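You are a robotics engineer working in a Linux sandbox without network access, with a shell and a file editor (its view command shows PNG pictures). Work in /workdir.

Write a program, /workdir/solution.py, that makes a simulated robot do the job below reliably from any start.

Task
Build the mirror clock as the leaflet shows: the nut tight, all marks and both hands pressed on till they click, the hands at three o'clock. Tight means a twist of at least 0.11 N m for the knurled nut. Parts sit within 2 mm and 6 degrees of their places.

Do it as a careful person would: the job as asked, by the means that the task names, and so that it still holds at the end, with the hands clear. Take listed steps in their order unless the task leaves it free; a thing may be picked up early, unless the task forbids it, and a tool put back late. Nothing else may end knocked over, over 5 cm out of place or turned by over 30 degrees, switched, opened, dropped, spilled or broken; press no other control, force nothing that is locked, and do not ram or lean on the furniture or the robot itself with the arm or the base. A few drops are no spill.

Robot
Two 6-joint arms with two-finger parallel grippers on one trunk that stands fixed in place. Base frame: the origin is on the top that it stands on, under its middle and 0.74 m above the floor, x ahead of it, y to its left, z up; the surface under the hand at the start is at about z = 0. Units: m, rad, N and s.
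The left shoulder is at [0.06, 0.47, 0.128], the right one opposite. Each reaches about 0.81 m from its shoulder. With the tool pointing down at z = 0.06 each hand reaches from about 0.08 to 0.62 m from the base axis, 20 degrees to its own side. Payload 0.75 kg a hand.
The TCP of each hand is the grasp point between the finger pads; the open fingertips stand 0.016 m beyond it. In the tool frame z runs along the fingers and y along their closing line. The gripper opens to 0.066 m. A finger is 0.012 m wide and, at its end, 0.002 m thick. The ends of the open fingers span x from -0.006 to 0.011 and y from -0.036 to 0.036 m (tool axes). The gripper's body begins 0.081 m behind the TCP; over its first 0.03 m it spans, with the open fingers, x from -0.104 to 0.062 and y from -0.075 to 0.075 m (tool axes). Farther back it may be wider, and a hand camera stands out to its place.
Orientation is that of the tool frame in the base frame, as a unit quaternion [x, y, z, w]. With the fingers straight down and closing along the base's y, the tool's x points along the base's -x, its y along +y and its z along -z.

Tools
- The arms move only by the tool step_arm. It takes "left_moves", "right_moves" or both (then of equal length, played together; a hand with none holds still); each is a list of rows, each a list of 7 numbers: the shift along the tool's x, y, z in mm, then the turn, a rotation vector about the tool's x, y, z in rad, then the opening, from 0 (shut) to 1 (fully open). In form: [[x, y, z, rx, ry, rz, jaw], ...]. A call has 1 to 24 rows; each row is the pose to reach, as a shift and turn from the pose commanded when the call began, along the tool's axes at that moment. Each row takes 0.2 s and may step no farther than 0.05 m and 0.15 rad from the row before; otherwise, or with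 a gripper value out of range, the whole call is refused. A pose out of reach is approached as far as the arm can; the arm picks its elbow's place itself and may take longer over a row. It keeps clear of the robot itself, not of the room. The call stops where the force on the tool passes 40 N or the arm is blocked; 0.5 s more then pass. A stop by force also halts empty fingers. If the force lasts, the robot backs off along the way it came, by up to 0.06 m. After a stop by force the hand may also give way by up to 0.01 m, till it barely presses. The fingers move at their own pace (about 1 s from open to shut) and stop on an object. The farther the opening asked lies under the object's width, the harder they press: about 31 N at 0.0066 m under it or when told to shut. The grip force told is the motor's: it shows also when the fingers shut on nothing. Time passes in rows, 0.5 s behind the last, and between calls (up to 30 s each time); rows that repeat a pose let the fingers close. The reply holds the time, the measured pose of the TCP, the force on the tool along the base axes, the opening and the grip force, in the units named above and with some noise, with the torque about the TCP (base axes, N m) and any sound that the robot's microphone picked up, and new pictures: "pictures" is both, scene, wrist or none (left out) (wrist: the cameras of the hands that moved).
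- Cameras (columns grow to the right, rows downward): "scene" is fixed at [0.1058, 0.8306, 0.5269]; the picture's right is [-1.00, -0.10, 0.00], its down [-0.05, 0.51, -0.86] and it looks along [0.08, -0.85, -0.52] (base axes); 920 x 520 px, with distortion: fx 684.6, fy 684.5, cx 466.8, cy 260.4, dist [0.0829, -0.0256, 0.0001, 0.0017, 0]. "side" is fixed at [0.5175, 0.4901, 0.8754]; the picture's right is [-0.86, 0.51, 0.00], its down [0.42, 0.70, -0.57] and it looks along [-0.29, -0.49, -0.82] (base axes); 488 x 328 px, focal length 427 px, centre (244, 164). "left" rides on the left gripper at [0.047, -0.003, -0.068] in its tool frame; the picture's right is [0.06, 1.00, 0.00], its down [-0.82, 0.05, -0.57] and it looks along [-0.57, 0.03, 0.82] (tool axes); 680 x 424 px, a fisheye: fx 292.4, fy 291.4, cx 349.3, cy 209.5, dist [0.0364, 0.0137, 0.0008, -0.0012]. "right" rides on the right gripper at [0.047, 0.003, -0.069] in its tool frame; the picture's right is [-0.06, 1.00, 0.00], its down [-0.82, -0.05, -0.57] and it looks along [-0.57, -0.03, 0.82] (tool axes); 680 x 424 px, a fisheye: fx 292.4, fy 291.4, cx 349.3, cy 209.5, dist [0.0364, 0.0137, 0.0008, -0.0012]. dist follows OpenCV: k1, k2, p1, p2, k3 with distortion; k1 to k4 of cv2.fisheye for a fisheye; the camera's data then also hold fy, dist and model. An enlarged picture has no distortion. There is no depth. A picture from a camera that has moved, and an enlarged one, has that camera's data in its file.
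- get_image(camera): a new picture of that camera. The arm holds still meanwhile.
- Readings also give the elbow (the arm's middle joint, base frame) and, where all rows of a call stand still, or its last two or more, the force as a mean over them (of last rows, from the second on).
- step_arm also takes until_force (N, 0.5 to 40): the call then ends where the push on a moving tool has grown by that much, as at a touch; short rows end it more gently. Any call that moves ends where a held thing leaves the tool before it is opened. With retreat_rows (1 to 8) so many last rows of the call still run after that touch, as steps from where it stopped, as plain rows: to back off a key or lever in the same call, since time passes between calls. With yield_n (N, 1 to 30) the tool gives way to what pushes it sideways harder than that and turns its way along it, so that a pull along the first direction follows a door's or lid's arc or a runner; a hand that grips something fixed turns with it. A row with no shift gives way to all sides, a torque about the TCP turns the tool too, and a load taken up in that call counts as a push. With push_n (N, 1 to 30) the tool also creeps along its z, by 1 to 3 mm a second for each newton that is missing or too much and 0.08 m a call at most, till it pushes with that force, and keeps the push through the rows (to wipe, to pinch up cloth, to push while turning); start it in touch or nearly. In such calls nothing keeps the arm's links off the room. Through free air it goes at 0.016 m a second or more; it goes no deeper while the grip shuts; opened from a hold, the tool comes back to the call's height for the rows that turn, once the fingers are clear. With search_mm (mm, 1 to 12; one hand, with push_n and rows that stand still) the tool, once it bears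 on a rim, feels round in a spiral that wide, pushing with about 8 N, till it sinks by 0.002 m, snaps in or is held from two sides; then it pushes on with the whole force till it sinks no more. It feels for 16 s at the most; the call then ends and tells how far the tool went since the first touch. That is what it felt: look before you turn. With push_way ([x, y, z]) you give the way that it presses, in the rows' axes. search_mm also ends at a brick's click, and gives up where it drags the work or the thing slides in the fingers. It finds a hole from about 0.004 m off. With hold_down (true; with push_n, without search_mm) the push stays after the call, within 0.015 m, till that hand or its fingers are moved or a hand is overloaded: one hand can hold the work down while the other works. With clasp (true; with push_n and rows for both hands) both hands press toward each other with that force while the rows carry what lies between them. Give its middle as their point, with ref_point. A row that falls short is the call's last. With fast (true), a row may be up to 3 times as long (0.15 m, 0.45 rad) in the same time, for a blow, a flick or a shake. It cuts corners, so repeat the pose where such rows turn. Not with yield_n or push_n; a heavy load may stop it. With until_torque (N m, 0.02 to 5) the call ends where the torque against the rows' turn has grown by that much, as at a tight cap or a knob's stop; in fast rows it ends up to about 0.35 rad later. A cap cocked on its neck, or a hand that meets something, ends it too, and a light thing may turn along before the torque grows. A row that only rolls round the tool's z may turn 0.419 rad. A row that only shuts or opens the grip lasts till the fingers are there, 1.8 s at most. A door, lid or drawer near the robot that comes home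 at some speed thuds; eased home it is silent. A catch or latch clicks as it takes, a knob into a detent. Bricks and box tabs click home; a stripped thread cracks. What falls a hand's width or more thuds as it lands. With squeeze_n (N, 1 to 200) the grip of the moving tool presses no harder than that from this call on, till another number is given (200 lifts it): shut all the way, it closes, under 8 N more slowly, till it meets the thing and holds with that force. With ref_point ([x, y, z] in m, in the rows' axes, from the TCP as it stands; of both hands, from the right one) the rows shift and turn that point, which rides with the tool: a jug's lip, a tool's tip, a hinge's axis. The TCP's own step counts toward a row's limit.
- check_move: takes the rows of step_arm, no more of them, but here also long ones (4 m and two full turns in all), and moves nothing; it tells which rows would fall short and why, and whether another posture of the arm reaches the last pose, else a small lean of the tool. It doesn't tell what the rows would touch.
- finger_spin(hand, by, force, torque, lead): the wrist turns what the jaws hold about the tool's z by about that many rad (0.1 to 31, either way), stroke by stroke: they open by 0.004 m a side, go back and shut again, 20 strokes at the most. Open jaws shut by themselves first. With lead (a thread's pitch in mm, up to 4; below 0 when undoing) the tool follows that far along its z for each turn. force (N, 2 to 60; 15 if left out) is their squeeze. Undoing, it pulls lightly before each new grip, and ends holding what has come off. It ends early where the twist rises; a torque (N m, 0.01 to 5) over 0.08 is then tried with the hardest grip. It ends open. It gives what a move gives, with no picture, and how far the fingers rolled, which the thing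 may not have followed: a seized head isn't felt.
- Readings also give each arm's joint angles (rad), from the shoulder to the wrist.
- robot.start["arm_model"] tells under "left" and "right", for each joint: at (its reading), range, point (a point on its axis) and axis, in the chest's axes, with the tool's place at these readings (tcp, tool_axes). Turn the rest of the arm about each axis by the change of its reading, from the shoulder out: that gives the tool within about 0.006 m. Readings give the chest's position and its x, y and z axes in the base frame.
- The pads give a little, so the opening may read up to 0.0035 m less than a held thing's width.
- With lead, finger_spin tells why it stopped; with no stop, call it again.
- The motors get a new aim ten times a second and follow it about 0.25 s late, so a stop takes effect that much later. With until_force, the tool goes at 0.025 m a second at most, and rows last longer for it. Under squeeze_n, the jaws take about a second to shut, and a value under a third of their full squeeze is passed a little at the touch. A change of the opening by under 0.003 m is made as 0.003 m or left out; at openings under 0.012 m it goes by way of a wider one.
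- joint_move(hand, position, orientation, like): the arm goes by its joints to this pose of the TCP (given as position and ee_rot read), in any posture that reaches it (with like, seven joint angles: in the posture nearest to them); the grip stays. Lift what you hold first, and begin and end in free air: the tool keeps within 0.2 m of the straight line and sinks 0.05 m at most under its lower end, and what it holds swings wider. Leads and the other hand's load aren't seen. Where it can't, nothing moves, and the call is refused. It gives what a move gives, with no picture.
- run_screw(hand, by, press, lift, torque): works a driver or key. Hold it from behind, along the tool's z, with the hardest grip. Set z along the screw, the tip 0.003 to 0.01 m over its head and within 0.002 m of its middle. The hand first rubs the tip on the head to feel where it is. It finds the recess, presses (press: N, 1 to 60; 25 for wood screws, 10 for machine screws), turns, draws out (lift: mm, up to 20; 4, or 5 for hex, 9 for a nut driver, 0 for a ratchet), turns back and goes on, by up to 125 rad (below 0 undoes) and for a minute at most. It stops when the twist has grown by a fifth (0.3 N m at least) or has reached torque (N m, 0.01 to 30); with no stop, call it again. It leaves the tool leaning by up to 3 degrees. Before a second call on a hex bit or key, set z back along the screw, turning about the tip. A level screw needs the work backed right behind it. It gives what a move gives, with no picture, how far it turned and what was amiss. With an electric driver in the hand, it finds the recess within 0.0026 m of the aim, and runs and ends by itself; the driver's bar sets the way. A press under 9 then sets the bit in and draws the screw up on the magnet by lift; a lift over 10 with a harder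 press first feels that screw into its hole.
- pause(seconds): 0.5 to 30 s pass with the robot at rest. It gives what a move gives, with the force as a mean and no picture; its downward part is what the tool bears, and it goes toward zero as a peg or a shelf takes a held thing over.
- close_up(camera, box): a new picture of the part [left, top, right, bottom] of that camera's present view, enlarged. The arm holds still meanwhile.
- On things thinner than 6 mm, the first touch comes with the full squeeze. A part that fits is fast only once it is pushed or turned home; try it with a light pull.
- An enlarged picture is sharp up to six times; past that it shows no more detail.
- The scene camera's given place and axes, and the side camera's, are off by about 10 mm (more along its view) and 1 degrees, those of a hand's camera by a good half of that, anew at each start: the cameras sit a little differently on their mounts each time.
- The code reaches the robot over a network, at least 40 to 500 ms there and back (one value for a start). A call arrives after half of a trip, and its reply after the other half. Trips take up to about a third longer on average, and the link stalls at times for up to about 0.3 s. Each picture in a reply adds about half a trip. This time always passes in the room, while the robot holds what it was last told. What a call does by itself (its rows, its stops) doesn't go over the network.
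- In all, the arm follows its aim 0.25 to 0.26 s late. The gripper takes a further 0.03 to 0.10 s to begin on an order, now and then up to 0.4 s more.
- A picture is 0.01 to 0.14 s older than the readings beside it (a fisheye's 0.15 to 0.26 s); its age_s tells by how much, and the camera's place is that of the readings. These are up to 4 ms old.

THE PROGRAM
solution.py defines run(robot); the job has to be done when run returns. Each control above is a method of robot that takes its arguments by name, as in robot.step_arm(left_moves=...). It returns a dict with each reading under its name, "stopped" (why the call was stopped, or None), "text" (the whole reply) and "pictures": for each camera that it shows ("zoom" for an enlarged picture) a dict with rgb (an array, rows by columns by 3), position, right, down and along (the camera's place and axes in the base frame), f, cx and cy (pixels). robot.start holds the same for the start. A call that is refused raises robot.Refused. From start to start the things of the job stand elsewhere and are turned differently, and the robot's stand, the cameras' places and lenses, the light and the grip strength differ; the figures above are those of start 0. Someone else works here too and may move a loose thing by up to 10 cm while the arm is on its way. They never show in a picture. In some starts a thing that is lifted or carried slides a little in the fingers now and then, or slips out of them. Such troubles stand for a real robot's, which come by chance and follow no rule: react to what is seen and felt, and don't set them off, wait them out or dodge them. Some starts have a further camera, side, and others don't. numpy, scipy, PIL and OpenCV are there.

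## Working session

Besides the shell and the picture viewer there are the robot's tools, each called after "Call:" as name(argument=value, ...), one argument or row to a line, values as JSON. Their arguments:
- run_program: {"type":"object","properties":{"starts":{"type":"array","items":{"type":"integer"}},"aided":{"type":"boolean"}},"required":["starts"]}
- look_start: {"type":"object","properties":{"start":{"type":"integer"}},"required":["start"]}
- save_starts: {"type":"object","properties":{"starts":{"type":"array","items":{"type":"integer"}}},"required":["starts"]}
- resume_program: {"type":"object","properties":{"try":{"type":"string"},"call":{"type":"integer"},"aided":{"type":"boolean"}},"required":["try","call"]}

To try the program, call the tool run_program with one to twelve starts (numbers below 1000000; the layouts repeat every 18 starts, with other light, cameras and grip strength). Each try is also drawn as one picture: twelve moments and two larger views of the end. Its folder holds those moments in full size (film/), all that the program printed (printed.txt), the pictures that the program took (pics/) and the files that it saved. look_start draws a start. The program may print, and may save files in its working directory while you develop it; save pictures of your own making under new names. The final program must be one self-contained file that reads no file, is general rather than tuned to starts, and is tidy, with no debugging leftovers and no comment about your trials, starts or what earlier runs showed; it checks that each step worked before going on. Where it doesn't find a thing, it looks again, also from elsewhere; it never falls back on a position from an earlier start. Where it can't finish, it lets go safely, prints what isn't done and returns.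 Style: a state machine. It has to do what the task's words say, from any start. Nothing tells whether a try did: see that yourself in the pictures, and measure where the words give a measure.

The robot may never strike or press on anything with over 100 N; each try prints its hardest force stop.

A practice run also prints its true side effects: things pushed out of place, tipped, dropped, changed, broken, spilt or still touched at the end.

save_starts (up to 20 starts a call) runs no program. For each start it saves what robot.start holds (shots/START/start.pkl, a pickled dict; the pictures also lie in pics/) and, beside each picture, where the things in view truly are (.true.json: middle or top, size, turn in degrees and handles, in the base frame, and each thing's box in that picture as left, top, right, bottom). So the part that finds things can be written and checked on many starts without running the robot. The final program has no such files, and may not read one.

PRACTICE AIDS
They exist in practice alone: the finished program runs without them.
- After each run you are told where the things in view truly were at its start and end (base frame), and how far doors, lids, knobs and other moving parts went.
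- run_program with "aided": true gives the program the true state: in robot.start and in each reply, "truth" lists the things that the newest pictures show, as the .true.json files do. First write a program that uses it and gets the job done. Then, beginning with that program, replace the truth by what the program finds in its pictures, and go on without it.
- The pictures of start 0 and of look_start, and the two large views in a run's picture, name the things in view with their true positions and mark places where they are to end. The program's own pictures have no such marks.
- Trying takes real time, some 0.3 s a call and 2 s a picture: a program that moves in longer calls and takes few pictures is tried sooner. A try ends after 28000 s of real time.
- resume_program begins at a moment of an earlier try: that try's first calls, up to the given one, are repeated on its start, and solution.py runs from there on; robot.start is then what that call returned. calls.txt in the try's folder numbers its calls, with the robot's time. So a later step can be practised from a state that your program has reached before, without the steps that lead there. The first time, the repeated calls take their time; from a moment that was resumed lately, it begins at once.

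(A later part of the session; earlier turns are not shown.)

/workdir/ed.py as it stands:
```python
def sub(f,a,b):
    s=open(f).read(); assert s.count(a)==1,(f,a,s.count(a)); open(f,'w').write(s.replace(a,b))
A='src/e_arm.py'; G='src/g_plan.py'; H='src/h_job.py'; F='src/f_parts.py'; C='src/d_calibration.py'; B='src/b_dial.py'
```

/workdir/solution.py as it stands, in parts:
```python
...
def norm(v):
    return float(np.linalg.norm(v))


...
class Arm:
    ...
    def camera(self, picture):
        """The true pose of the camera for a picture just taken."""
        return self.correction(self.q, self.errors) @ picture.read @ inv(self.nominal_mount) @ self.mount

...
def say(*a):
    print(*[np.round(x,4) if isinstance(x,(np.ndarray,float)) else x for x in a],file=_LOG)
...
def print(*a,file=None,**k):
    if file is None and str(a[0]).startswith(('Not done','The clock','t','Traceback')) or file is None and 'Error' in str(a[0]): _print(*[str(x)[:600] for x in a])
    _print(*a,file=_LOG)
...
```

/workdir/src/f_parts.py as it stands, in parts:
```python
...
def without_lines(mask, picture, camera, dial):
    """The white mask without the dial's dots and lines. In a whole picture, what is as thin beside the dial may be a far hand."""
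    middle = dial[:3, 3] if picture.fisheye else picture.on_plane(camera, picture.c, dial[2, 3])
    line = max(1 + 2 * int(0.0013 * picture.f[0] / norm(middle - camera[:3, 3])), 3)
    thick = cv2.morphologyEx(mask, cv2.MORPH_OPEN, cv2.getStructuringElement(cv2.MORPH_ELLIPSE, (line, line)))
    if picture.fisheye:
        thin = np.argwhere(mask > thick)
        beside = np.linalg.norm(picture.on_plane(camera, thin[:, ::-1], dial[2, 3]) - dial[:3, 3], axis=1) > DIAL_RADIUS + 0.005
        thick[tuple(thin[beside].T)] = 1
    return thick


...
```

```bash
cd /workdir && python3 - <<'E'
from ed import *
sub(F,"max(1 + 2 * int(0.0013 * picture.f[0] / norm(middle - camera[:3, 3])), 3)","3 + 2 * int(0.0012 * picture.f[0] / norm(middle - camera[:3, 3]))")
E
python3 t50.py | tr '\n' ';'; python3 t51.py | tail -1
cat src/[a-y]_*.py > solution.py && python3 -m py_compile solution.py && cp solution.py my/final_029.py && wc -l solution.py && python3 - <<'E'
import ast,re
s=open('/workdir/solution.py').read(); t=ast.parse(s)
names={n.name for n in ast.walk(t) if isinstance(n,(ast.FunctionDef,ast.ClassDef))}|{x.id for n in t.body if isinstance(n,ast.Assign) for x in ast.walk(n.targets[0]) if isinstance(x,ast.Name)}
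print('unused',[n for n in names if len(re.findall(r'\b'+n+r'\b',s))<2])
print('max line',max(map(len,s.split('\n'))), [w for w in ('open(','truth','pickle','say(','import os','trial') if w in s])
E
sed -n '/^# -.* the dial/,/^# -.* moving an arm/p' solution.py | head -380
```

```text
60 7 of 8;62 8 of 9;63 4 of 4;64 7 of 7;66 2 of 5;67 4 of 4;true 182 false 24
2129 solution.py
unused []
max line 137 []
# ---------------------------------------------------------------- the dial
# Dial frame: origin in the middle of its face, x toward 12 o'clock, z up.

DIAL_RADIUS = 0.120
DIAL_Z = 0.036
SOCKET_RING = 0.097
DOTS = np.r_[ring(0.0362, 0, 36), ring(0.1142, 0, 90, np.radians(2))]
LEAVES = ([(np.radians(15 + 30 * k), 0.0846, 0.1106, 0.0038) for k in range(12)]
          + [(np.radians(30 * k), 0.0443, 0.0784, 0.0060) for k in range(12) if k % 3])
LOTUS_AT = 0.049
FACE_STEP = 0.0004
FACE_SIZE = 681


def socket_pose(hour):
    return pose(rot_z(-hour * np.pi / 6)) @ pose(p=[SOCKET_RING, 0, 0])


def face_pixels(points):
    return np.asarray(points)[..., :2] / FACE_STEP + (FACE_SIZE - 1) / 2


def face_points(pixels):
    xy = (np.asarray(pixels, float) - (FACE_SIZE - 1) / 2) * FACE_STEP
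    return np.concatenate([xy, np.zeros(xy.shape[:-1] + (1,))], -1)


def draw_leaves():
    """Small pictures of the printed leaves, each with a mask of its surroundings and its corner on the face."""
    patches = []
    for angle, inner, outer, width in LEAVES:
        t = np.linspace(0, 1, 17)
        half = width * np.interp(t, [0, 0.04, 0.4, 0.5, 0.6, 0.96, 1], [0, 0.2, 0.95, 1, 0.95, 0.2, 0])
        along = inner + t * (outer - inner)
        outline = np.r_[np.c_[along, half, 0 * t], np.c_[along, -half, 0 * t][::-1]] @ rot_z(angle).T
        pixels = face_pixels(outline)
        low, high = np.floor(pixels.min(0)).astype(int) - 5, np.ceil(pixels.max(0)).astype(int) + 6
        patch = np.zeros((high - low)[::-1], np.uint8)
        cv2.fillPoly(patch, [np.round((pixels - low) * 16).astype(np.int32)], 255, cv2.LINE_AA, 4)
        mask = cv2.distanceTransform(np.uint8(patch == 0), cv2.DIST_L2, 3) < 5.5
        patches.append((cv2.GaussianBlur(patch.astype(np.float32), (0, 0), 1.5), np.uint8(mask), low))
    return patches


LEAF_PATCHES = draw_leaves()
FACE_GRID = face_points(np.stack(np.meshgrid(np.arange(0, FACE_SIZE, 8), np.arange(0, FACE_SIZE, 8)), -1))


def blueness(rgb):
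    c = rgb.astype(np.float32)
    return (c[..., 2] - c[..., 0]) / (c[..., 2] + c[..., 0] + 12)


def flatten_face(picture, dial):
    """The face as seen from straight above, for a dial at that pose in the camera's frame."""
    coarse = picture.project(apply(dial, FACE_GRID)).astype(np.float32)
    steps = np.arange(FACE_SIZE, dtype=np.float32) / 8
    maps = cv2.remap(coarse, *np.meshgrid(steps, steps), cv2.INTER_LINEAR, borderMode=cv2.BORDER_REPLICATE)
    return cv2.remap(picture.rgb, maps, None, cv2.INTER_LINEAR), maps


def best_match(image, patch, corner, reach, mask=None):
    """Where the patch fits best, as a shift from `corner`, and how well."""
    low = np.maximum(np.asarray(corner) - reach, 0)
    high = np.minimum(np.asarray(corner) + patch.shape[::-1] + reach, FACE_SIZE)
    score = cv2.matchTemplate(image[low[1]:high[1], low[0]:high[0]], patch, cv2.TM_CCOEFF_NORMED, mask=mask)
    score[~(np.abs(score) <= 1)] = 0
    y, x = np.unravel_index(np.argmax(score), score.shape)
    if not (0 < x < score.shape[1] - 1 and 0 < y < score.shape[0] - 1):
        return np.zeros(2), 0.0
    fine = [0.5 * (a - c) / min(a - 2 * score[y, x] + c, -1e-6)
            for a, c in ((score[y, x - 1], score[y, x + 1]), (score[y - 1, x], score[y + 1, x]))]
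    return low + [x, y] + np.array(fine) - corner, float(score[y, x])


def match_leaves(picture, dial, reach):
    face, _ = flatten_face(picture, dial)
    blue = np.log(face[..., 2].astype(np.float32) + 12)
    tint = cv2.blur(blueness(face), (9, 9))
    model, seen = [], []
    for patch, mask, corner in LEAF_PATCHES:
        shift, score = best_match(blue, patch, corner, int(reach / FACE_STEP), mask)
        middle = corner + (np.array(patch.shape[::-1]) - 1) / 2
        x, y = np.round(middle + shift).astype(int)
        if score > 0.72 and tint[y, x] > 0.03:
            model.append(middle)
            seen.append(middle + shift)
    if not model:
        return np.zeros((0, 3)), np.zeros((0, 2))
    return face_points(model), picture.project(apply(dial, face_points(seen)))


def match_dots(picture, dial, reach):
    face, maps = flatten_face(picture, dial)
    red = cv2.GaussianBlur(face[..., 0].astype(np.float32), (0, 0), 0.7)
    tint = blueness(face)
    x, y = np.meshgrid(np.arange(-5, 6), np.arange(-5, 6))
    patch = np.exp(-(x * x + y * y) / (2 * 2.5 ** 2)).astype(np.float32)
    rim = np.hypot(x, y) > 4.5
    here = picture.project(apply(dial, DOTS))
    size = [np.linalg.norm(picture.project(apply(dial, DOTS + d)) - here, axis=1)
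            for d in (0.001 * unit(DOTS), 0.001 * unit(np.cross(DOTS, UP)))]
    model, seen = [], []
    for k in np.nonzero(picture.inside(here, 4) & (np.minimum(*size) > 0.75))[0]:
        corner = np.round(face_pixels(DOTS[k])).astype(int) - 5
        shift, score = best_match(red, patch, corner, int(reach / FACE_STEP) + 1)
        u, v = np.round(corner + shift).astype(int)
        if score > 0.72 and np.median(tint[v:v + 11, u:u + 11][rim]) > 0.04:
            model.append(DOTS[k])
            seen.append(sample(maps, (corner + 5 + shift)[None])[0])
    return np.array(model).reshape(-1, 3), np.array(seen).reshape(-1, 2)


def solve_pose(picture, start, prior, model, seen, noise):
    """The pose that puts the model's points on the pixels seen, held lightly to `prior`."""
    x, miss, spread = fit(lambda x: (picture.project(apply(start @ twist(x * SMALL), model)) - seen).ravel() / noise,
                          lambda x: untwist(inv(prior) @ start @ twist(x * SMALL)) / np.repeat([0.01, 0.04], 3),
                          np.zeros(6))
    return start @ twist(x * SMALL), noise * np.linalg.norm(miss.reshape(-1, 2), axis=1), spread * np.outer(SMALL, SMALL)


def fit_dial(picture, guess):
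    """The dial's pose in the camera's frame and its covariance, or None. The dots place it; the leaves tell which is which."""
    noise = 0.25 * np.sqrt(picture.f[0] / 300)
    for reaches in ((0.005,), (0.014, 0.005), ()):
        dial = guess
        for reach in reaches:
            model, seen = match_leaves(picture, dial, reach)
            if len(model):
                dial = solve_pose(picture, dial, guess, model, seen, 6 * noise)[0]
        for reach in (0.0028, 0.0016, 0.001):
            model, seen = match_dots(picture, dial, reach)
            if len(model) < 10:
                break
            dial, miss, spread = solve_pose(picture, dial, guess, model, seen, noise)
        else:
            good = miss < 2 * noise
            if good.sum() >= 12 and good.mean() > 0.75:
                outer = (np.linalg.norm(model[good], axis=1) > SOCKET_RING).sum()
                if len(match_leaves(picture, dial, 0.002)[0]) >= (1 if 4 <= outer <= good.sum() - 4 else 2):
                    return dial, spread
    return None


def dial_stencil(step, scale, yaw):
    """Plus where the dial's face is blue, minus in its sockets and round it."""
    x, y = np.meshgrid(*[np.arange(-55, 56) * step / scale] * 2)
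    radius, angle = np.hypot(x, y), wrap(np.arctan2(y, x) - yaw, np.pi / 6)
    socket = np.hypot(radius * np.cos(angle) - SOCKET_RING, radius * np.sin(angle)) < 0.0115
    return np.select([socket, radius < DIAL_RADIUS, radius < DIAL_RADIUS + 0.02], [-3.0, 1.0, -1.0]).astype(np.float32)


def spot_dial(picture, camera):
    """A rough pose of the dial in the base frame, from its blue face, its sockets and its pink flower; or None."""
    step = 0.003
    xs, ys = np.arange(-0.05, 0.65, step), np.arange(-0.45, 0.45, step)
    grid = np.stack(np.broadcast_arrays(xs[None, :], ys[:, None], DIAL_Z), -1)
    pixels = picture.project(apply(inv(camera), grid))
    top = cv2.remap(picture.rgb, pixels.astype(np.float32), None, cv2.INTER_LINEAR)
    known = picture.inside(pixels, 2) & (top.max(-1) > 20)
    blue = (blueness(top) > 0.15) & known
    vote = blue.astype(np.float32) - 0.7 * (known & ~blue & (top[..., 0] > 1.15 * top[..., 2]))
    best = 0.2, None
    for scale in (0.88, 0.94, 1.0, 1.06, 1.12):
        for yaw in np.radians(np.arange(-15, 15, 3)):
            stencil = dial_stencil(step, scale, yaw)
            score = cv2.filter2D(vote, -1, stencil / (stencil > 0).sum(), borderType=cv2.BORDER_CONSTANT)
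            if score.max() > best[0]:
                best = score.max(), (grid[np.unravel_index(np.argmax(score), score.shape)], scale, yaw)
    if best[1] is None:
        return None
    middle, scale, yaw = best[1]
    middle = camera[:3, 3] + (middle - camera[:3, 3]) / scale
    flower = np.concatenate([ring(r, 0, 8) for r in (0.002, 0.005, 0.008)]) + [LOTUS_AT, 0, 0]
    dials = [pose(rot_z(yaw + k * np.pi / 6), middle) for k in range(12)]
    pixels = picture.project(np.array([apply(inv(camera) @ dial, flower) for dial in dials]))
    c = sample(picture.rgb.astype(np.float32), pixels)
    pink = np.minimum(c[..., 0] - c[..., 1], 2 * (c[..., 2] - c[..., 1]) + 10) / (c[..., 0] + 20)
    pink = (np.maximum(pink - 0.08, 0) * picture.inside(pixels)).mean(1)
    return dials[pink.argmax()] if pink.max() > max(0.012, 2 * np.sort(pink)[-2]) else None


# ---------------------------------------------------------------- arm kinematics
# Hand frame: origin midway between the fingertips, z up along the fingers, y along their closing line,
# x away from the camera. Fingers that point straight down have no tilt in it.

JOINTS = [0, 1, 3, 4, 5, 6]
HAND = pose(DOWN, [0.003, 0, 0.016])
WRIST = np.array([0.003, 0, 0.216])
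REACH = 0.597  # from the shoulder to the wrist, with the elbow still a little bent


class Chain:
    """The six turning joints of one arm, from the robot's own model."""

    def __init__(self, start, side):
        model = start['arm_model'][side]
        chest = pose(np.array(start['chest axes']).T, start['chest position'])
        self.at = np.array(model['at'])[JOINTS]
        self.range = np.array(model['range'])[JOINTS]
        self.range[2, 0] = 0.3
        self.points = apply(chest, np.array(model['point'])[JOINTS])
        self.axes = unit(np.array(model['axis'])[JOINTS] @ chest[:3, :3].T)
        u, _, vt = np.linalg.svd(np.array(model['tool_axes']).T)
        self.hand = chest @ pose(u @ vt, model['tcp']) @ HAND
        self.shoulder = self.points[1]
        self.screws = np.zeros((6, 4, 4))
        self.screws[:, :3, :3] = np.cross(np.eye(3), self.axes[:, None])
        self.screws[:, :3, 3] = np.cross(self.points, self.axes)

    def links(self, q):
        """How each link has moved from the model's posture; q may hold many postures."""
        angle = (np.asarray(q) - self.at)[..., None, None]
        moves = np.eye(4) + np.sin(angle) * self.screws + (1 - np.cos(angle)) * (self.screws @ self.screws)
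        for k in range(1, 6):
            moves[..., k, :, :] = moves[..., k - 1, :, :] @ moves[..., k, :, :]
        return moves

    def forward(self, q):
        return self.links(q)[..., 5, :, :] @ self.hand

    def jacobian(self, q):
        moves = self.links(q)
        hand = moves[5] @ self.hand
        axes = np.einsum('kij,kj->ki', moves[:, :3, :3], self.axes)
        points = np.einsum('kij,kj->ki', moves[:, :3, :3], self.points) + moves[:, :3, 3]
        return hand, np.r_[np.cross(axes, hand[:3, 3] - points).T, axes.T]

    def bearing(self, point):
        return float(np.arctan2(point[1] - self.shoulder[1], point[0] - self.shoulder[0]))

    def span(self, point):
        return norm((np.asarray(point) - self.shoulder)[:2])

    def heading(self, hand):
        """The hand's yaw as counted from the direction in which the arm points."""
        return wrap(yaw_of(hand) - self.bearing(hand[:3, 3]))

    def within_reach(self, hand):
        """The pose, drawn in toward the shoulder as far as the arm needs."""
        wrist = apply(hand, WRIST) - self.shoulder
        excess = norm(wrist[:2]) - np.sqrt(max(REACH ** 2 - wrist[2] ** 2, 0))
        return pose(p=-max(excess, 0) * unit(wrist * [1, 1, 0])) @ hand

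    def solve(self, goal, q=None):
        """Joint angles that put the hand at the goal, or None."""
        if q is None:
            q = self.at.copy()
            q[0] += self.axes[0, 2] * wrap(self.bearing(goal[:3, 3]) - self.bearing(self.hand[:3, 3]))
            q[5] += self.axes[5, 2] * (self.heading(goal) - self.heading(self.hand))
        q = np.array(q, float)
        for _ in range(60):
            hand, J = self.jacobian(q)
            miss = np.r_[goal[:3, 3] - hand[:3, 3], rotvec(goal[:3, :3] @ hand[:3, :3].T)]
            if np.abs(miss).max() < 1e-6:
                return q
            step = np.linalg.solve(J.T @ J + 1e-6 * np.eye(6), J.T @ miss)
            q += step * min(1.0, 0.4 / np.abs(step).max())
        return None

    def between(self, a, b, share):
        """The pose that far along an arc round the shoulder from pose a to pose b."""
        def parts(T):
            p = T[:3, 3]
            lean = rot_z(-yaw_of(T)) @ rotvec(turn_between(UP, T[:3, 2]))
            return np.r_[self.bearing(p), self.span(p), p[2], self.heading(T), lean]
        first, last = parts(a), parts(b)
        last[0] = first[0] + wrap(last[0] - first[0])
        bearing, span, z, heading, *lean = first + share * (last - first)
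        return pose(rot_z(bearing + heading) @ rot(lean),
                    [self.shoulder[0] + span * np.cos(bearing), self.shoulder[1] + span * np.sin(bearing), z])


# ---------------------------------------------------------------- calibration

def finger_edges(width):
    """Points on the fingers' outlines in the hand frame, the outline's direction there, and a way into the finger."""
    points, along, inward = [], [], []
    for side in (-1, 1):
        y = side * (width / 2 + 0.0005)
        for first, last, count, into in (
                ([-0.0046, y, 0], [0.0042, y, 0], 6, [0, side, 0]),
                ([0.0057, y, 0.003], [0.0103, y, 0.030], 12, [0, side, 0]),
                ([-0.0065, y + side * 0.0015, 0.004], [-0.0105, y + side * 0.0081, 0.022], 12, [1, 0, 0])):
            points.append(np.linspace(first, last, count))
            along.append(np.tile(unit(np.subtract(last, first)), (count, 1)))
            inward.append(np.tile(into, (count, 1)))
    return np.concatenate(points), np.concatenate(along), np.concatenate(inward)


def outline_pixels(picture, frame, points, along, inward):
    """Pixels of outline points and the outward normals there, for a frame given in the camera's."""
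    pixels = picture.project(apply(frame, points))
    normals = unit(picture.project(apply(frame, points + 1e-4 * along)) - pixels)[:, ::-1] * [1, -1]
    into = picture.project(apply(frame, points + 1e-3 * inward)) - pixels
    return pixels, -normals * np.sign((normals * into).sum(1))[:, None]


def fit_mount(picture, nominal, width):
    """The camera's true pose in the hand frame, from the dark fingers in its picture, and its covariance; or None."""
    light = cv2.GaussianBlur(np.log(picture.rgb.max(2).astype(np.float32) + 10), (0, 0), 0.8)
    points, along, inward = finger_edges(width)
    _, normals = outline_pixels(picture, inv(nominal), points, along, inward)
    shifts = lattice(np.arange(-18, 19), np.arange(-18, 19), np.arange(-40, 41, 2.5))
    pixels = picture.project(apply(inv(nominal), points) - 0.001 * shifts[:, None])
    contrast = np.clip(sample(light, pixels + 3 * normals) - sample(light, pixels - 3 * normals), -1, 0.7).mean(1)
    x = np.r_[shifts[contrast.argmax()], 0, 0, 0]
    across = np.arange(-6, 6.01, 0.25)
    for _ in range(5):
        pixels, normals = outline_pixels(picture, inv(nominal @ twist(x * SMALL)), points, along, inward)
        profile = np.exp(0.7 * sample(light, pixels[:, None] + across[:, None] * normals[:, None]))
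        seen = pixels + across[np.gradient(profile, axis=1).argmax(1), None] * normals
        clear = profile[:, -1] > 1.35 * profile[:, 0]

        def misses(x):
            return ((picture.project(apply(inv(nominal @ twist(x * SMALL)), points)) - seen) * normals).sum(1)[clear] / 0.4
        x, miss, spread = fit(misses, lambda x: x / [4, 4, 10, 0.7, 0.7, 0.7], x, 2)
    if (np.abs(miss) < 2).sum() < 38:
        return None
    return nominal @ twist(x * SMALL), (2 * spread + np.diag(np.repeat([0.3, 0.1], 3) ** 2)) * np.outer(SMALL, SMALL)


class Calibration:
    """Finds the dial's place, the joints' zero errors and the cameras' mounts from all views of the dial."""

    ERRORS = np.r_[[0.02] * 3, [0.05] * 3, 0.015]  # usual size of the zero errors and of the shoulder's sag per metre

    def __init__(self, arms):
        self.arms = arms
        self.views = {arm: [] for arm in arms}
        self.x = np.zeros(4 + 13 * len(arms))
        self.rough = self.dial = None

    def begin(self, rough):
        self.rough = self.dial = rough

    def unpack(self, x):
        dial = self.rough @ pose(rot_z(0.01 * x[3]), 0.001 * x[:3])
        own = x[4:].reshape(-1, 13)
        return dial, [(y[:7] * self.ERRORS, arm.seen_mount @ twist(y[7:] * SMALL)) for arm, y in zip(self.arms, own)]

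    def misses(self, x):
        dial, own = self.unpack(x)
        result = []
        for arm, (errors, mount) in zip(self.arms, own):
            if self.views[arm]:
                q, read, seen, weight = map(np.array, zip(*self.views[arm]))
                camera = arm.correction(q, errors) @ read @ inv(arm.nominal_mount) @ mount
                off = inv(dial) @ camera @ seen
                result.append(np.einsum('kij,kj->ki', weight, np.c_[off[:, :3, 3], rotvec(off[:, :3, :3])]).ravel())
        return np.concatenate(result)

    def leash(self, x):
        result = [x[:4] / [100, 100, 0.5, 30]]
        for arm, y in zip(self.arms, x[4:].reshape(-1, 13)):
            result += [y[:7], np.linalg.solve(np.linalg.cholesky(arm.mount_spread), y[7:] * SMALL)]
        return np.concatenate(result)

    def add(self, arm, picture, seen, spread):
        """Takes in a view of the dial: its pose in the camera's frame, with its covariance."""
        lever = np.eye(6)
        lever[:3, 3:] = np.cross(np.eye(3), inv(seen)[:3, 3])
        spread = 2 * spread + lever @ np.diag(np.repeat([0.0004, 0.0015], 3) ** 2) @ lever.T
        self.views[arm].append((arm.q, picture.read, seen, np.linalg.inv(np.linalg.cholesky(spread))))
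        self.x = fit(self.misses, self.leash, self.x, 6)[0]
        self.dial, own = self.unpack(self.x)
        for arm, (errors, mount) in zip(self.arms, own):
            arm.errors, arm.mount = errors, mount

    def agrees(self):
        """Whether all views fit one dial that stood still."""
        return np.abs(self.misses(self.x)).max() < 12


# ---------------------------------------------------------------- moving an arm
```

Call:
run_program(
  starts=[72,73,74,75,76,77,78,79,80,81,82,119],
)

```text
start 72: the program ran to its end; ended at 1101 s after 869 calls; force stops 0; side effects: none; picture: runs/029_start72/film.png
truly, at the start (base frame, m): centre rosette middle [0.378, 0.243, 0.013], turned -49.0 degrees; yellow round mark middle [0.259, -0.241, 0.016], turned -152.0 degrees; green round mark middle [0.287, -0.365, 0.011], turned -179.0 degrees; red diamond mark middle [0.32, -0.182, 0.016], turned -39.0 degrees; green round mark middle [0.157, -0.162, 0.011], turned -91.0 degrees; yellow round mark middle [0.165, -0.278, 0.012], turned -74.0 degrees; red diamond mark middle [0.215, -0.24, 0.016], turned 12.0 degrees; yellow round mark middle [0.272, 0.162, 0.016], turned 29.0 degrees; green round mark middle [0.27, 0.22, 0.016], turned 46.0 degrees; red diamond mark middle [0.159, 0.359, 0.008], turned -61.0 degrees; green round mark middle [0.117, 0.213, 0.008], turned 60.0 degrees; yellow round mark middle [0.218, 0.183, 0.016], turned 1.0 degrees; red diamond mark middle [0.115, 0.106, 0.008], turned -130.0 degrees; knurled nut middle [0.374, -0.329, 0.013], turned 102.0 degrees; hour hand middle [0.372, 0.149, 0.013], turned 147.0 degrees; minute hand middle [0.399, -0.249, 0.015], turned 155.0 degrees
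truly, at the end (base frame, m): centre rosette middle [0.301, -0.021, 0.041], turned -163.0 degrees; yellow round mark middle [0.385, -0.071, 0.039], turned -153.0 degrees; green round mark middle [0.349, -0.106, 0.039], turned 36.0 degrees; red diamond mark middle [0.399, -0.023, 0.039], turned -1.0 degrees; green round mark middle [0.252, -0.104, 0.039], turned -129.0 degrees; yellow round mark middle [0.217, -0.068, 0.039], turned -13.0 degrees; red diamond mark middle [0.3, -0.118, 0.039], turned 89.0 degrees; yellow round mark middle [0.219, 0.029, 0.039], turned 31.0 degrees; green round mark middle [0.255, 0.064, 0.039], turned 52.0 degrees; red diamond mark middle [0.205, -0.019, 0.039], turned 179.0 degrees; green round mark middle [0.352, 0.062, 0.039], turned 64.0 degrees; yellow round mark middle [0.387, 0.026, 0.039], turned 24.0 degrees; red diamond mark middle [0.304, 0.076, 0.039], turned -91.0 degrees; knurled nut middle [0.302, -0.021, 0.05], turned 108.0 degrees; hour hand middle [0.301, -0.045, 0.062], turned -91.0 degrees; minute hand middle [0.338, -0.022, 0.073], turned -92.0 degrees
The clock is built.

start 73: the program ran to its end; ended at 1298 s after 824 calls; force stops 0; side effects: none; picture: runs/029_start73/film.png
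truly, at the start (base frame, m): centre rosette middle [0.285, 0.342, 0.011], turned 59.0 degrees; yellow round mark middle [0.165, -0.214, 0.016], turned 111.0 degrees; green round mark middle [0.193, -0.264, 0.016], turned -115.0 degrees; red diamond mark middle [0.22, -0.182, 0.016], turned -39.0 degrees; green round mark middle [0.118, -0.18, 0.016], turned -22.0 degrees; yellow round mark middle [0.121, -0.271, 0.016], turned 161.0 degrees; red diamond mark middle [0.11, -0.225, 0.016], turned -14.0 degrees; yellow round mark middle [0.172, 0.162, 0.016], turned 29.0 degrees; green round mark middle [0.17, 0.22, 0.016], turned 46.0 degrees; red diamond mark middle [0.173, 0.297, 0.016], turned -23.0 degrees; green round mark middle [0.067, 0.326, 0.012], turned -46.0 degrees; yellow round mark middle [0.093, 0.249, 0.016], turned 129.0 degrees; red diamond mark middle [0.084, 0.155, 0.016], turned -171.0 degrees; knurled nut middle [0.229, -0.348, 0.013], turned 86.0 degrees; hour hand middle [0.293, 0.155, 0.013], turned -135.0 degrees; minute hand middle [0.308, -0.191, 0.015], turned -147.0 degrees
truly, at the end (base frame, m): centre rosette middle [0.204, -0.014, 0.041], turned 90.0 degrees; yellow round mark middle [0.289, -0.062, 0.039], turned 103.0 degrees; green round mark middle [0.253, -0.098, 0.039], turned -77.0 degrees; red diamond mark middle [0.302, -0.014, 0.039], turned -90.0 degrees; green round mark middle [0.156, -0.098, 0.039], turned -27.0 degrees; yellow round mark middle [0.121, -0.062, 0.039], turned 173.0 degrees; red diamond mark middle [0.205, -0.111, 0.039], turned -90.0 degrees; yellow round mark middle [0.121, 0.035, 0.039], turned 27.0 degrees; green round mark middle [0.253, 0.07, 0.039], turned 48.0 degrees; red diamond mark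 middle [0.108, -0.014, 0.039], turned 0.0 degrees; green round mark middle [0.156, 0.07, 0.039], turned -47.0 degrees; yellow round mark middle [0.289, 0.035, 0.039], turned 144.0 degrees; red diamond mark middle [0.204, 0.083, 0.039], turned -89.0 degrees; knurled nut middle [0.205, -0.014, 0.05], turned 98.0 degrees; hour hand middle [0.205, -0.038, 0.062], turned -89.0 degrees; minute hand middle [0.24, -0.013, 0.073], turned -88.0 degrees
The clock is built.

start 74: the program ran to its end; ended at 1140 s after 861 calls; force stops 0; side effects: none; picture: runs/029_start74/film.png
truly, at the start (base frame, m): centre rosette middle [0.375, 0.244, 0.013], turned -153.0 degrees; yellow round mark middle [0.222, -0.242, 0.016], turned -73.0 degrees; green round mark middle [0.251, -0.309, 0.016], turned -4.0 degrees; red diamond mark middle [0.27, -0.182, 0.016], turned -39.0 degrees; green round mark middle [0.172, -0.161, 0.016], turned -154.0 degrees; yellow round mark middle [0.106, -0.338, 0.011], turned -86.0 degrees; red diamond mark middle [0.165, -0.24, 0.016], turned 12.0 degrees; yellow round mark middle [0.198, 0.143, 0.016], turned 57.0 degrees; green round mark middle [0.24, 0.236, 0.016], turned 86.0 degrees; red diamond mark middle [0.22, 0.28, 0.016], turned 63.0 degrees; green round mark middle [-0.006, 0.322, 0.008], turned 106.0 degrees; yellow round mark middle [0.115, 0.223, 0.012], turned 101.0 degrees; red diamond mark middle [0.037, 0.097, 0.008], turned -117.0 degrees; knurled nut middle [0.318, -0.265, 0.013], turned 115.0 degrees; hour hand middle [0.297, 0.192, 0.013], turned -65.0 degrees; minute hand middle [0.388, -0.183, 0.015], turned -75.0 degrees
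truly, at the end (base frame, m): centre rosette middle [0.255, -0.017, 0.041], turned -161.0 degrees; yellow round mark middle [0.172, -0.067, 0.039], turned -63.0 degrees; green round mark middle [0.305, -0.1, 0.039], turned 9.0 degrees; red diamond mark middle [0.352, -0.016, 0.039], turned -88.0 degrees; green round mark middle [0.208, -0.102, 0.039], turned 150.0 degrees; yellow round mark middle [0.34, -0.064, 0.039], turned 87.0 degrees; red diamond mark middle [0.257, -0.114, 0.039], turned 2.0 degrees; yellow round mark middle [0.17, 0.03, 0.039], turned 51.0 degrees; green round mark middle [0.302, 0.068, 0.039], turned 89.0 degrees; red diamond mark middle [0.158, -0.019, 0.039], turned 91.0 degrees; green round mark middle [0.205, 0.066, 0.039], turned 163.0 degrees; yellow round mark middle [0.338, 0.033, 0.039], turned -132.0 degrees; red diamond mark middle [0.253, 0.08, 0.039], turned -89.0 degrees; knurled nut middle [0.255, -0.017, 0.05], turned 138.0 degrees; hour hand middle [0.255, -0.041, 0.062], turned -89.0 degrees; minute hand middle [0.291, -0.016, 0.073], turned -88.0 degrees
The clock is built.

start 75: the program ran to its end; ended at 945 s after 766 calls; force stops 0; side effects: none; picture: runs/029_start75/film.png
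truly, at the start (base frame, m): centre rosette middle [0.306, 0.305, 0.013], turned -141.0 degrees; yellow round mark middle [0.222, -0.242, 0.016], turned -73.0 degrees; green round mark middle [0.238, -0.29, 0.016], turned 42.0 degrees; red diamond mark middle [0.292, -0.2, 0.016], turned 155.0 degrees; green round mark middle [0.145, -0.185, 0.016], turned 174.0 degrees; yellow round mark middle [0.205, -0.36, 0.012], turned 115.0 degrees; red diamond mark middle [0.127, -0.239, 0.016], turned 63.0 degrees; yellow round mark middle [0.222, 0.162, 0.016], turned 29.0 degrees; green round mark middle [0.225, 0.257, 0.016], turned -64.0 degrees; red diamond mark middle [0.223, 0.314, 0.016], turned -40.0 degrees; green round mark middle [0.15, 0.287, 0.016], turned 140.0 degrees; yellow round mark middle [0.024, 0.186, 0.008], turned -64.0 degrees; red diamond mark middle [0.052, 0.108, 0.008], turned 30.0 degrees; knurled nut middle [0.285, -0.28, 0.013], turned -90.0 degrees; hour hand middle [0.299, 0.163, 0.013], turned 106.0 degrees; minute hand middle [0.346, -0.235, 0.015], turned -170.0 degrees
truly, at the end (base frame, m): centre rosette middle [0.253, -0.012, 0.041], turned -162.0 degrees; yellow round mark middle [0.338, -0.061, 0.039], turned -72.0 degrees; green round mark middle [0.303, -0.096, 0.039], turned 50.0 degrees; red diamond mark middle [0.351, -0.012, 0.039], turned -180.0 degrees; green round mark middle [0.206, -0.096, 0.039], turned 176.0 degrees; yellow round mark middle [0.17, -0.061, 0.039], turned 109.0 degrees; red diamond mark middle [0.254, -0.109, 0.039], turned 0.0 degrees; yellow round mark middle [0.17, 0.036, 0.039], turned 17.0 degrees; green round mark middle [0.302, 0.072, 0.039], turned -71.0 degrees; red diamond mark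 middle [0.157, -0.012, 0.039], turned 0.0 degrees; green round mark middle [0.205, 0.072, 0.039], turned 137.0 degrees; yellow round mark middle [0.338, 0.036, 0.039], turned -34.0 degrees; red diamond mark middle [0.254, 0.085, 0.039], turned 90.0 degrees; knurled nut middle [0.254, -0.012, 0.05], turned -75.0 degrees; hour hand middle [0.254, -0.036, 0.062], turned -90.0 degrees; minute hand middle [0.29, -0.011, 0.073], turned -87.0 degrees
The clock is built.

start 76: the program ran to its end; ended at 1221 s after 790 calls; force stops 0; side effects: none; picture: runs/029_start76/film.png
truly, at the start (base frame, m): centre rosette middle [0.403, 0.262, 0.013], turned 17.0 degrees; yellow round mark middle [0.272, -0.292, 0.016], turned -73.0 degrees; green round mark middle [0.274, -0.352, 0.016], turned -56.0 degrees; red diamond mark middle [0.32, -0.232, 0.016], turned -39.0 degrees; green round mark middle [0.246, -0.235, 0.016], turned -163.0 degrees; yellow round mark middle [0.202, -0.351, 0.016], turned -22.0 degrees; red diamond mark middle [0.154, -0.277, 0.01], turned 100.0 degrees; yellow round mark middle [0.272, 0.112, 0.016], turned 29.0 degrees; green round mark middle [0.262, 0.215, 0.016], turned -163.0 degrees; red diamond mark middle [0.277, 0.289, 0.013], turned 74.0 degrees; green round mark middle [0.185, 0.239, 0.016], turned -43.0 degrees; yellow round mark middle [0.06, 0.162, 0.008], turned 127.0 degrees; red diamond mark middle [0.057, 0.071, 0.008], turned -61.0 degrees; knurled nut middle [0.381, -0.365, 0.013], turned -31.0 degrees; hour hand middle [0.404, 0.153, 0.013], turned 29.0 degrees; minute hand middle [0.415, -0.286, 0.015], turned -164.0 degrees
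truly, at the end (base frame, m): centre rosette middle [0.299, -0.076, 0.041], turned -17.0 degrees; yellow round mark middle [0.384, -0.123, 0.039], turned -71.0 degrees; green round mark middle [0.349, -0.159, 0.039], turned -50.0 degrees; red diamond mark middle [0.397, -0.075, 0.039], turned 1.0 degrees; green round mark middle [0.252, -0.16, 0.039], turned -159.0 degrees; yellow round mark middle [0.216, -0.125, 0.039], turned -6.0 degrees; red diamond mark middle [0.301, -0.172, 0.039], turned -179.0 degrees; yellow round mark middle [0.383, -0.026, 0.039], turned 37.0 degrees; green round mark middle [0.348, 0.009, 0.039], turned -175.0 degrees; red diamond mark middle [0.203, -0.076, 0.039], turned 180.0 degrees; green round mark middle [0.251, 0.008, 0.039], turned -50.0 degrees; yellow round mark middle [0.215, -0.028, 0.039], turned 140.0 degrees; red diamond mark middle [0.299, 0.022, 0.039], turned 90.0 degrees; knurled nut middle [0.3, -0.075, 0.05], turned 47.0 degrees; hour hand middle [0.3, -0.099, 0.062], turned -88.0 degrees; minute hand middle [0.336, -0.075, 0.073], turned -89.0 degrees
nut, pick: the fingers did not close on the part
The clock is built.

start 77: the program ran to its end; ended at 961 s after 736 calls; force stops 0; side effects: none; picture: runs/029_start77/film.png
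truly, at the start (base frame, m): centre rosette middle [0.352, 0.383, 0.012], turned -26.0 degrees; yellow round mark middle [0.272, -0.192, 0.016], turned -73.0 degrees; green round mark middle [0.271, -0.244, 0.016], turned -137.0 degrees; red diamond mark middle [0.339, -0.174, 0.016], turned -97.0 degrees; green round mark middle [0.196, -0.13, 0.016], turned 65.0 degrees; yellow round mark middle [0.205, -0.286, 0.016], turned 0.0 degrees; red diamond mark middle [0.215, -0.19, 0.016], turned 12.0 degrees; yellow round mark middle [0.284, 0.189, 0.016], turned -8.0 degrees; green round mark middle [0.29, 0.253, 0.016], turned 34.0 degrees; red diamond mark middle [0.28, 0.334, 0.016], turned -4.0 degrees; green round mark middle [0.166, 0.358, 0.012], turned -150.0 degrees; yellow round mark middle [0.121, 0.293, 0.008], turned -74.0 degrees; red diamond mark middle [0.164, 0.21, 0.011], turned -48.0 degrees; knurled nut middle [0.32, -0.308, 0.009], turned 164.0 degrees; hour hand middle [0.385, 0.239, 0.013], turned 89.0 degrees; minute hand middle [0.414, -0.163, 0.015], turned -161.0 degrees
truly, at the end (base frame, m): centre rosette middle [0.304, 0.04, 0.041], turned -18.0 degrees; yellow round mark middle [0.389, -0.009, 0.039], turned -67.0 degrees; green round mark middle [0.353, -0.045, 0.039], turned -131.0 degrees; red diamond mark middle [0.207, 0.039, 0.039], turned -90.0 degrees; green round mark middle [0.256, -0.044, 0.039], turned 59.0 degrees; yellow round mark middle [0.221, -0.009, 0.039], turned 13.0 degrees; red diamond mark middle [0.305, -0.058, 0.039], turned 0.0 degrees; yellow round mark middle [0.22, 0.088, 0.039], turned -13.0 degrees; green round mark middle [0.353, 0.123, 0.039], turned 28.0 degrees; red diamond mark middle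 [0.401, 0.039, 0.039], turned 0.0 degrees; green round mark middle [0.256, 0.123, 0.039], turned 175.0 degrees; yellow round mark middle [0.388, 0.088, 0.039], turned -54.0 degrees; red diamond mark middle [0.304, 0.136, 0.039], turned -90.0 degrees; knurled nut middle [0.304, 0.039, 0.05], turned -44.0 degrees; hour hand middle [0.305, 0.016, 0.062], turned -90.0 degrees; minute hand middle [0.34, 0.039, 0.073], turned -90.0 degrees
The clock is built.

start 78: the program ran to its end; ended at 1005 s after 863 calls; force stops 0; side effects: none; picture: runs/029_start78/film.png
truly, at the start (base frame, m): centre rosette middle [0.368, 0.317, 0.005], turned -2.0 degrees; yellow round mark middle [0.272, -0.292, 0.016], turned -73.0 degrees; green round mark middle [0.29, -0.343, 0.016], turned 90.0 degrees; red diamond mark middle [0.335, -0.262, 0.016], turned -24.0 degrees; green round mark middle [0.193, -0.239, 0.016], turned 61.0 degrees; yellow round mark middle [0.203, -0.372, 0.016], turned 21.0 degrees; red diamond mark middle [0.199, -0.314, 0.016], turned 66.0 degrees; yellow round mark middle [0.272, 0.112, 0.016], turned 29.0 degrees; green round mark middle [0.27, 0.17, 0.016], turned 46.0 degrees; red diamond mark middle [0.27, 0.23, 0.016], turned 63.0 degrees; green round mark middle [0.186, 0.342, 0.008], turned 118.0 degrees; yellow round mark middle [0.041, 0.123, 0.008], turned 36.0 degrees; red diamond mark middle [0.204, 0.149, 0.016], turned 91.0 degrees; knurled nut middle [0.335, -0.33, 0.013], turned -90.0 degrees; hour hand middle [0.378, 0.137, 0.013], turned 6.0 degrees; minute hand middle [0.41, -0.257, 0.015], turned 126.0 degrees
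truly, at the end (base frame, m): centre rosette middle [0.302, -0.068, 0.041], turned -56.0 degrees; yellow round mark middle [0.384, -0.119, 0.039], turned -55.0 degrees; green round mark middle [0.347, -0.153, 0.039], turned 41.0 degrees; red diamond mark middle [0.399, -0.071, 0.039], turned -3.0 degrees; green round mark middle [0.25, -0.149, 0.039], turned 63.0 degrees; yellow round mark middle [0.216, -0.112, 0.039], turned 44.0 degrees; red diamond mark middle [0.298, -0.164, 0.039], turned 88.0 degrees; yellow round mark middle [0.388, -0.022, 0.039], turned 36.0 degrees; green round mark middle [0.257, 0.019, 0.039], turned 49.0 degrees; red diamond mark middle [0.205, -0.063, 0.039], turned 87.0 degrees; green round mark middle [0.353, 0.015, 0.039], turned 94.0 degrees; yellow round mark middle [0.22, -0.015, 0.039], turned 37.0 degrees; red diamond mark middle [0.306, 0.03, 0.039], turned -3.0 degrees; knurled nut middle [0.302, -0.067, 0.05], turned -80.0 degrees; hour hand middle [0.301, -0.091, 0.062], turned -93.0 degrees; minute hand middle [0.338, -0.068, 0.073], turned -92.0 degrees
The clock is built.

start 79: the program ran to its end; ended at 1126 s after 887 calls; force stops 0; side effects: none; picture: runs/029_start79/film.png
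truly, at the start (base frame, m): centre rosette middle [0.324, 0.349, 0.01], turned 21.0 degrees; yellow round mark middle [0.234, -0.254, 0.016], turned 22.0 degrees; green round mark middle [0.224, -0.302, 0.016], turned -56.0 degrees; red diamond mark middle [0.288, -0.185, 0.016], turned -97.0 degrees; green round mark middle [0.155, -0.213, 0.016], turned 20.0 degrees; yellow round mark middle [0.128, -0.359, 0.012], turned -100.0 degrees; red diamond mark middle [0.12, -0.261, 0.014], turned 96.0 degrees; yellow round mark middle [0.222, 0.162, 0.016], turned 29.0 degrees; green round mark middle [0.204, 0.213, 0.016], turned 71.0 degrees; red diamond mark middle [0.191, 0.317, 0.016], turned -87.0 degrees; green round mark middle [0.156, 0.243, 0.016], turned 133.0 degrees; yellow round mark middle [0.015, 0.129, 0.008], turned 120.0 degrees; red diamond mark middle [0.133, 0.16, 0.016], turned -170.0 degrees; knurled nut middle [0.313, -0.312, 0.013], turned -155.0 degrees; hour hand middle [0.3, 0.18, 0.013], turned -41.0 degrees; minute hand middle [0.388, -0.212, 0.015], turned -135.0 degrees
truly, at the end (base frame, m): centre rosette middle [0.251, -0.019, 0.041], turned 17.0 degrees; yellow round mark middle [0.167, -0.067, 0.039], turned 35.0 degrees; green round mark middle [0.3, -0.103, 0.039], turned -51.0 degrees; red diamond mark middle [0.348, -0.019, 0.039], turned -89.0 degrees; green round mark middle [0.203, -0.103, 0.039], turned 12.0 degrees; yellow round mark middle [0.335, -0.068, 0.039], turned 62.0 degrees; red diamond mark middle [0.251, -0.116, 0.039], turned 1.0 degrees; yellow round mark middle [0.168, 0.03, 0.039], turned 26.0 degrees; green round mark middle [0.3, 0.065, 0.039], turned 71.0 degrees; red diamond mark middle [0.154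, -0.019, 0.039], turned -90.0 degrees; green round mark middle [0.203, 0.065, 0.039], turned 91.0 degrees; yellow round mark middle [0.336, 0.029, 0.039], turned 120.0 degrees; red diamond mark middle [0.252, 0.078, 0.039], turned 180.0 degrees; knurled nut middle [0.251, -0.019, 0.05], turned -128.0 degrees; hour hand middle [0.251, -0.043, 0.062], turned -90.0 degrees; minute hand middle [0.287, -0.019, 0.073], turned -90.0 degrees
The clock is built.

start 80: the program ran to its end; ended at 1516 s after 1043 calls; force stops 0; side effects: none; picture: runs/029_start80/film.png
truly, at the start (base frame, m): centre rosette middle [0.431, 0.294, 0.013], turned -27.0 degrees; yellow round mark middle [0.272, -0.192, 0.016], turned -73.0 degrees; green round mark middle [0.231, -0.281, 0.016], turned 12.0 degrees; red diamond mark middle [0.343, -0.122, 0.016], turned -179.0 degrees; green round mark middle [0.19, -0.106, 0.016], turned -157.0 degrees; yellow round mark middle [0.165, -0.303, 0.012], turned 156.0 degrees; red diamond mark middle [0.163, -0.151, 0.012], turned 29.0 degrees; yellow round mark middle [0.272, 0.187, 0.016], turned 98.0 degrees; green round mark middle [0.267, 0.291, 0.016], turned -32.0 degrees; red diamond mark middle [0.276, 0.359, 0.016], turned -77.0 degrees; green round mark middle [0.156, 0.375, 0.011], turned -87.0 degrees; yellow round mark middle [0.2, 0.293, 0.016], turned -13.0 degrees; red diamond mark middle [0.065, 0.154, 0.008], turned 163.0 degrees; knurled nut middle [0.313, -0.256, 0.013], turned 106.0 degrees; hour hand middle [0.335, 0.225, 0.013], turned -1.0 degrees; minute hand middle [0.389, -0.141, 0.015], turned -1.0 degrees
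truly, at the end (base frame, m): centre rosette middle [0.297, 0.055, 0.041], turned -88.0 degrees; yellow round mark middle [0.382, 0.01, 0.039], turned -70.0 degrees; green round mark middle [0.348, -0.027, 0.039], turned 150.0 degrees; red diamond mark middle [0.2, 0.051, 0.039], turned -178.0 degrees; green round mark middle [0.252, -0.031, 0.039], turned -130.0 degrees; yellow round mark middle [0.215, 0.003, 0.039], turned 166.0 degrees; red diamond mark middle [0.301, -0.042, 0.039], turned 3.0 degrees; yellow round mark middle [0.211, 0.1, 0.039], turned 99.0 degrees; green round mark middle [0.342, 0.141, 0.039], turned -36.0 degrees; red diamond mark middle [0.394, 0.059, 0.039], turned -88.0 degrees; green round mark middle [0.245, 0.137, 0.039], turned 87.0 degrees; yellow round mark middle [0.379, 0.107, 0.039], turned -55.0 degrees; red diamond mark middle [0.293, 0.152, 0.039], turned -178.0 degrees; knurled nut middle [0.297, 0.055, 0.05], turned 116.0 degrees; hour hand middle [0.298, 0.031, 0.062], turned -87.0 degrees; minute hand middle [0.332, 0.055, 0.073], turned -90.0 degrees
yellow mark at 5, carry: the dial is not in sight
yellow mark at 5, carry: the dial is not in sight
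minute hand, check: the part is not seen on its seat
The clock is built.

start 81: the program ran to its end; ended at 1076 s after 872 calls; force stops 0; side effects: none; picture: runs/029_start81/film.png
truly, at the start (base frame, m): centre rosette middle [0.429, 0.35, 0.013], turned 175.0 degrees; yellow round mark middle [0.271, -0.178, 0.016], turned 83.0 degrees; green round mark middle [0.295, -0.293, 0.016], turned 138.0 degrees; red diamond mark middle [0.344, -0.136, 0.016], turned -83.0 degrees; green round mark middle [0.182, -0.107, 0.016], turned 85.0 degrees; yellow round mark middle [0.187, -0.266, 0.016], turned -119.0 degrees; red diamond mark middle [0.205, -0.177, 0.016], turned -14.0 degrees; yellow round mark middle [0.28, 0.217, 0.016], turned 83.0 degrees; green round mark middle [0.27, 0.27, 0.016], turned 46.0 degrees; red diamond mark middle [0.28, 0.37, 0.016], turned -132.0 degrees; green round mark middle [0.195, 0.421, 0.008], turned 166.0 degrees; yellow round mark middle [0.149, 0.277, 0.008], turned -122.0 degrees; red diamond mark middle [0.12, 0.152, 0.008], turned 176.0 degrees; knurled nut middle [0.325, -0.195, 0.013], turned 17.0 degrees; hour hand middle [0.344, 0.229, 0.013], turned 157.0 degrees; minute hand middle [0.396, -0.185, 0.015], turned -170.0 degrees
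truly, at the end (base frame, m): centre rosette middle [0.302, 0.038, 0.041], turned 162.0 degrees; yellow round mark middle [0.386, -0.011, 0.039], turned 40.0 degrees; green round mark middle [0.35, -0.046, 0.039], turned 119.0 degrees; red diamond mark middle [0.205, 0.038, 0.039], turned -91.0 degrees; green round mark middle [0.253, -0.046, 0.039], turned 82.0 degrees; yellow round mark middle [0.218, -0.011, 0.039], turned -116.0 degrees; red diamond mark middle [0.302, -0.059, 0.039], turned 0.0 degrees; yellow round mark middle [0.218, 0.086, 0.039], turned 73.0 degrees; green round mark middle [0.35, 0.122, 0.039], turned 36.0 degrees; red diamond mark middle [0.399, 0.038, 0.039], turned 180.0 degrees; green round mark middle [0.253, 0.122, 0.039], turned 144.0 degrees; yellow round mark middle [0.386, 0.086, 0.039], turned -108.0 degrees; red diamond mark middle [0.302, 0.135, 0.039], turned 180.0 degrees; knurled nut middle [0.302, 0.038, 0.05], turned -2.0 degrees; hour hand middle [0.301, 0.014, 0.062], turned -91.0 degrees; minute hand middle [0.338, 0.038, 0.073], turned -90.0 degrees
The clock is built.

start 82: the program ran to its end; ended at 1062 s after 840 calls; force stops 0; side effects: none; picture: runs/029_start82/film.png
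truly, at the start (base frame, m): centre rosette middle [0.311, 0.328, 0.013], turned 13.0 degrees; yellow round mark middle [0.222, -0.242, 0.016], turned -73.0 degrees; green round mark middle [0.218, -0.342, 0.016], turned 86.0 degrees; red diamond mark middle [0.28, -0.212, 0.016], turned -90.0 degrees; green round mark middle [0.156, -0.185, 0.016], turned 61.0 degrees; yellow round mark middle [0.126, -0.317, 0.016], turned -103.0 degrees; red diamond mark middle [0.165, -0.24, 0.016], turned 12.0 degrees; yellow round mark middle [0.222, 0.162, 0.016], turned 29.0 degrees; green round mark middle [0.22, 0.22, 0.016], turned 46.0 degrees; red diamond mark middle [0.189, 0.289, 0.016], turned 65.0 degrees; green round mark middle [0.136, 0.291, 0.016], turned -76.0 degrees; yellow round mark middle [0.021, 0.196, 0.008], turned 86.0 degrees; red diamond mark middle [0.064, 0.115, 0.008], turned -113.0 degrees; knurled nut middle [0.285, -0.28, 0.013], turned -90.0 degrees; hour hand middle [0.261, 0.162, 0.013], turned 87.0 degrees; minute hand middle [0.382, -0.241, 0.015], turned -168.0 degrees
truly, at the end (base frame, m): centre rosette middle [0.25, -0.023, 0.041], turned -19.0 degrees; yellow round mark middle [0.334, -0.073, 0.039], turned -68.0 degrees; green round mark middle [0.298, -0.108, 0.039], turned 88.0 degrees; red diamond mark middle [0.347, -0.025, 0.039], turned -91.0 degrees; green round mark middle [0.201, -0.108, 0.039], turned 63.0 degrees; yellow round mark middle [0.166, -0.072, 0.039], turned -95.0 degrees; red diamond mark middle [0.249, -0.121, 0.039], turned 0.0 degrees; yellow round mark middle [0.166, 0.025, 0.039], turned -11.0 degrees; green round mark middle [0.299, 0.06, 0.039], turned 49.0 degrees; red diamond mark middle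 [0.153, -0.023, 0.039], turned 89.0 degrees; green round mark middle [0.202, 0.06, 0.039], turned -74.0 degrees; yellow round mark middle [0.334, 0.024, 0.039], turned 118.0 degrees; red diamond mark middle [0.251, 0.073, 0.039], turned -91.0 degrees; knurled nut middle [0.25, -0.024, 0.05], turned -86.0 degrees; hour hand middle [0.25, -0.048, 0.062], turned -90.0 degrees; minute hand middle [0.286, -0.022, 0.073], turned -88.0 degrees
The clock is built.

start 119: the program ran to its end; ended at 889 s after 650 calls; force stops 0; side effects: mc mark on the floor; picture: runs/029_start119/film.png
truly, at the start (base frame, m): centre rosette middle [0.427, 0.195, 0.013], turned -176.0 degrees; yellow round mark middle [0.272, -0.342, 0.016], turned -73.0 degrees; green round mark middle [0.232, -0.467, 0.011], turned 177.0 degrees; red diamond mark middle [0.348, -0.274, 0.016], turned -6.0 degrees; green round mark middle [0.213, -0.27, 0.016], turned 97.0 degrees; yellow round mark middle [0.177, -0.466, 0.011], turned -173.0 degrees; red diamond mark middle [0.215, -0.34, 0.016], turned 12.0 degrees; yellow round mark middle [0.272, 0.062, 0.016], turned 29.0 degrees; green round mark middle [0.27, 0.12, 0.016], turned 46.0 degrees; red diamond mark middle [0.27, 0.18, 0.016], turned 63.0 degrees; green round mark middle [0.218, 0.205, 0.016], turned 152.0 degrees; yellow round mark middle [0.115, 0.109, 0.008], turned 101.0 degrees; red diamond mark middle [0.164, 0.095, 0.012], turned -160.0 degrees; knurled nut middle [0.333, -0.454, 0.011], turned -72.0 degrees; hour hand middle [0.325, 0.081, 0.013], turned 117.0 degrees; minute hand middle [0.396, -0.335, 0.015], turned -170.0 degrees
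truly, at the end (base frame, m): centre rosette middle [0.427, 0.195, 0.013], turned -176.0 degrees; yellow round mark middle [0.223, -0.163, 0.039], turned -49.0 degrees; green round mark middle [0.232, -0.467, 0.011], turned 177.0 degrees; red diamond mark middle [0.403, -0.112, 0.039], turned 1.0 degrees; green round mark middle [0.213, -0.27, 0.016], turned 97.0 degrees; yellow round mark middle [0.391, -0.161, 0.039], turned -86.0 degrees; red diamond mark middle [0.308, -0.21, 0.039], turned 1.0 degrees; yellow round mark middle [0.222, -0.066, 0.039], turned 22.0 degrees; green round mark middle [0.27, 0.12, 0.016], turned 46.0 degrees; red diamond mark middle [0.21, -0.115, 0.039], turned 91.0 degrees; green round mark middle [0.218, 0.205, 0.016], turned 152.0 degrees; yellow round mark middle [-0.983, 0.121, -0.729], turned 3.0 degrees; red diamond mark middle [0.305, -0.016, 0.039], turned -90.0 degrees; knurled nut middle [0.333, -0.454, 0.011], turned -71.0 degrees; hour hand middle [0.325, 0.081, 0.013], turned 117.0 degrees; minute hand middle [0.396, -0.335, 0.015], turned -170.0 degrees
Not done: yellow mark at 11, green mark at 2, green mark at 4, green mark at 8, green mark at 10, rosette, nut, hour hand, minute hand
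```

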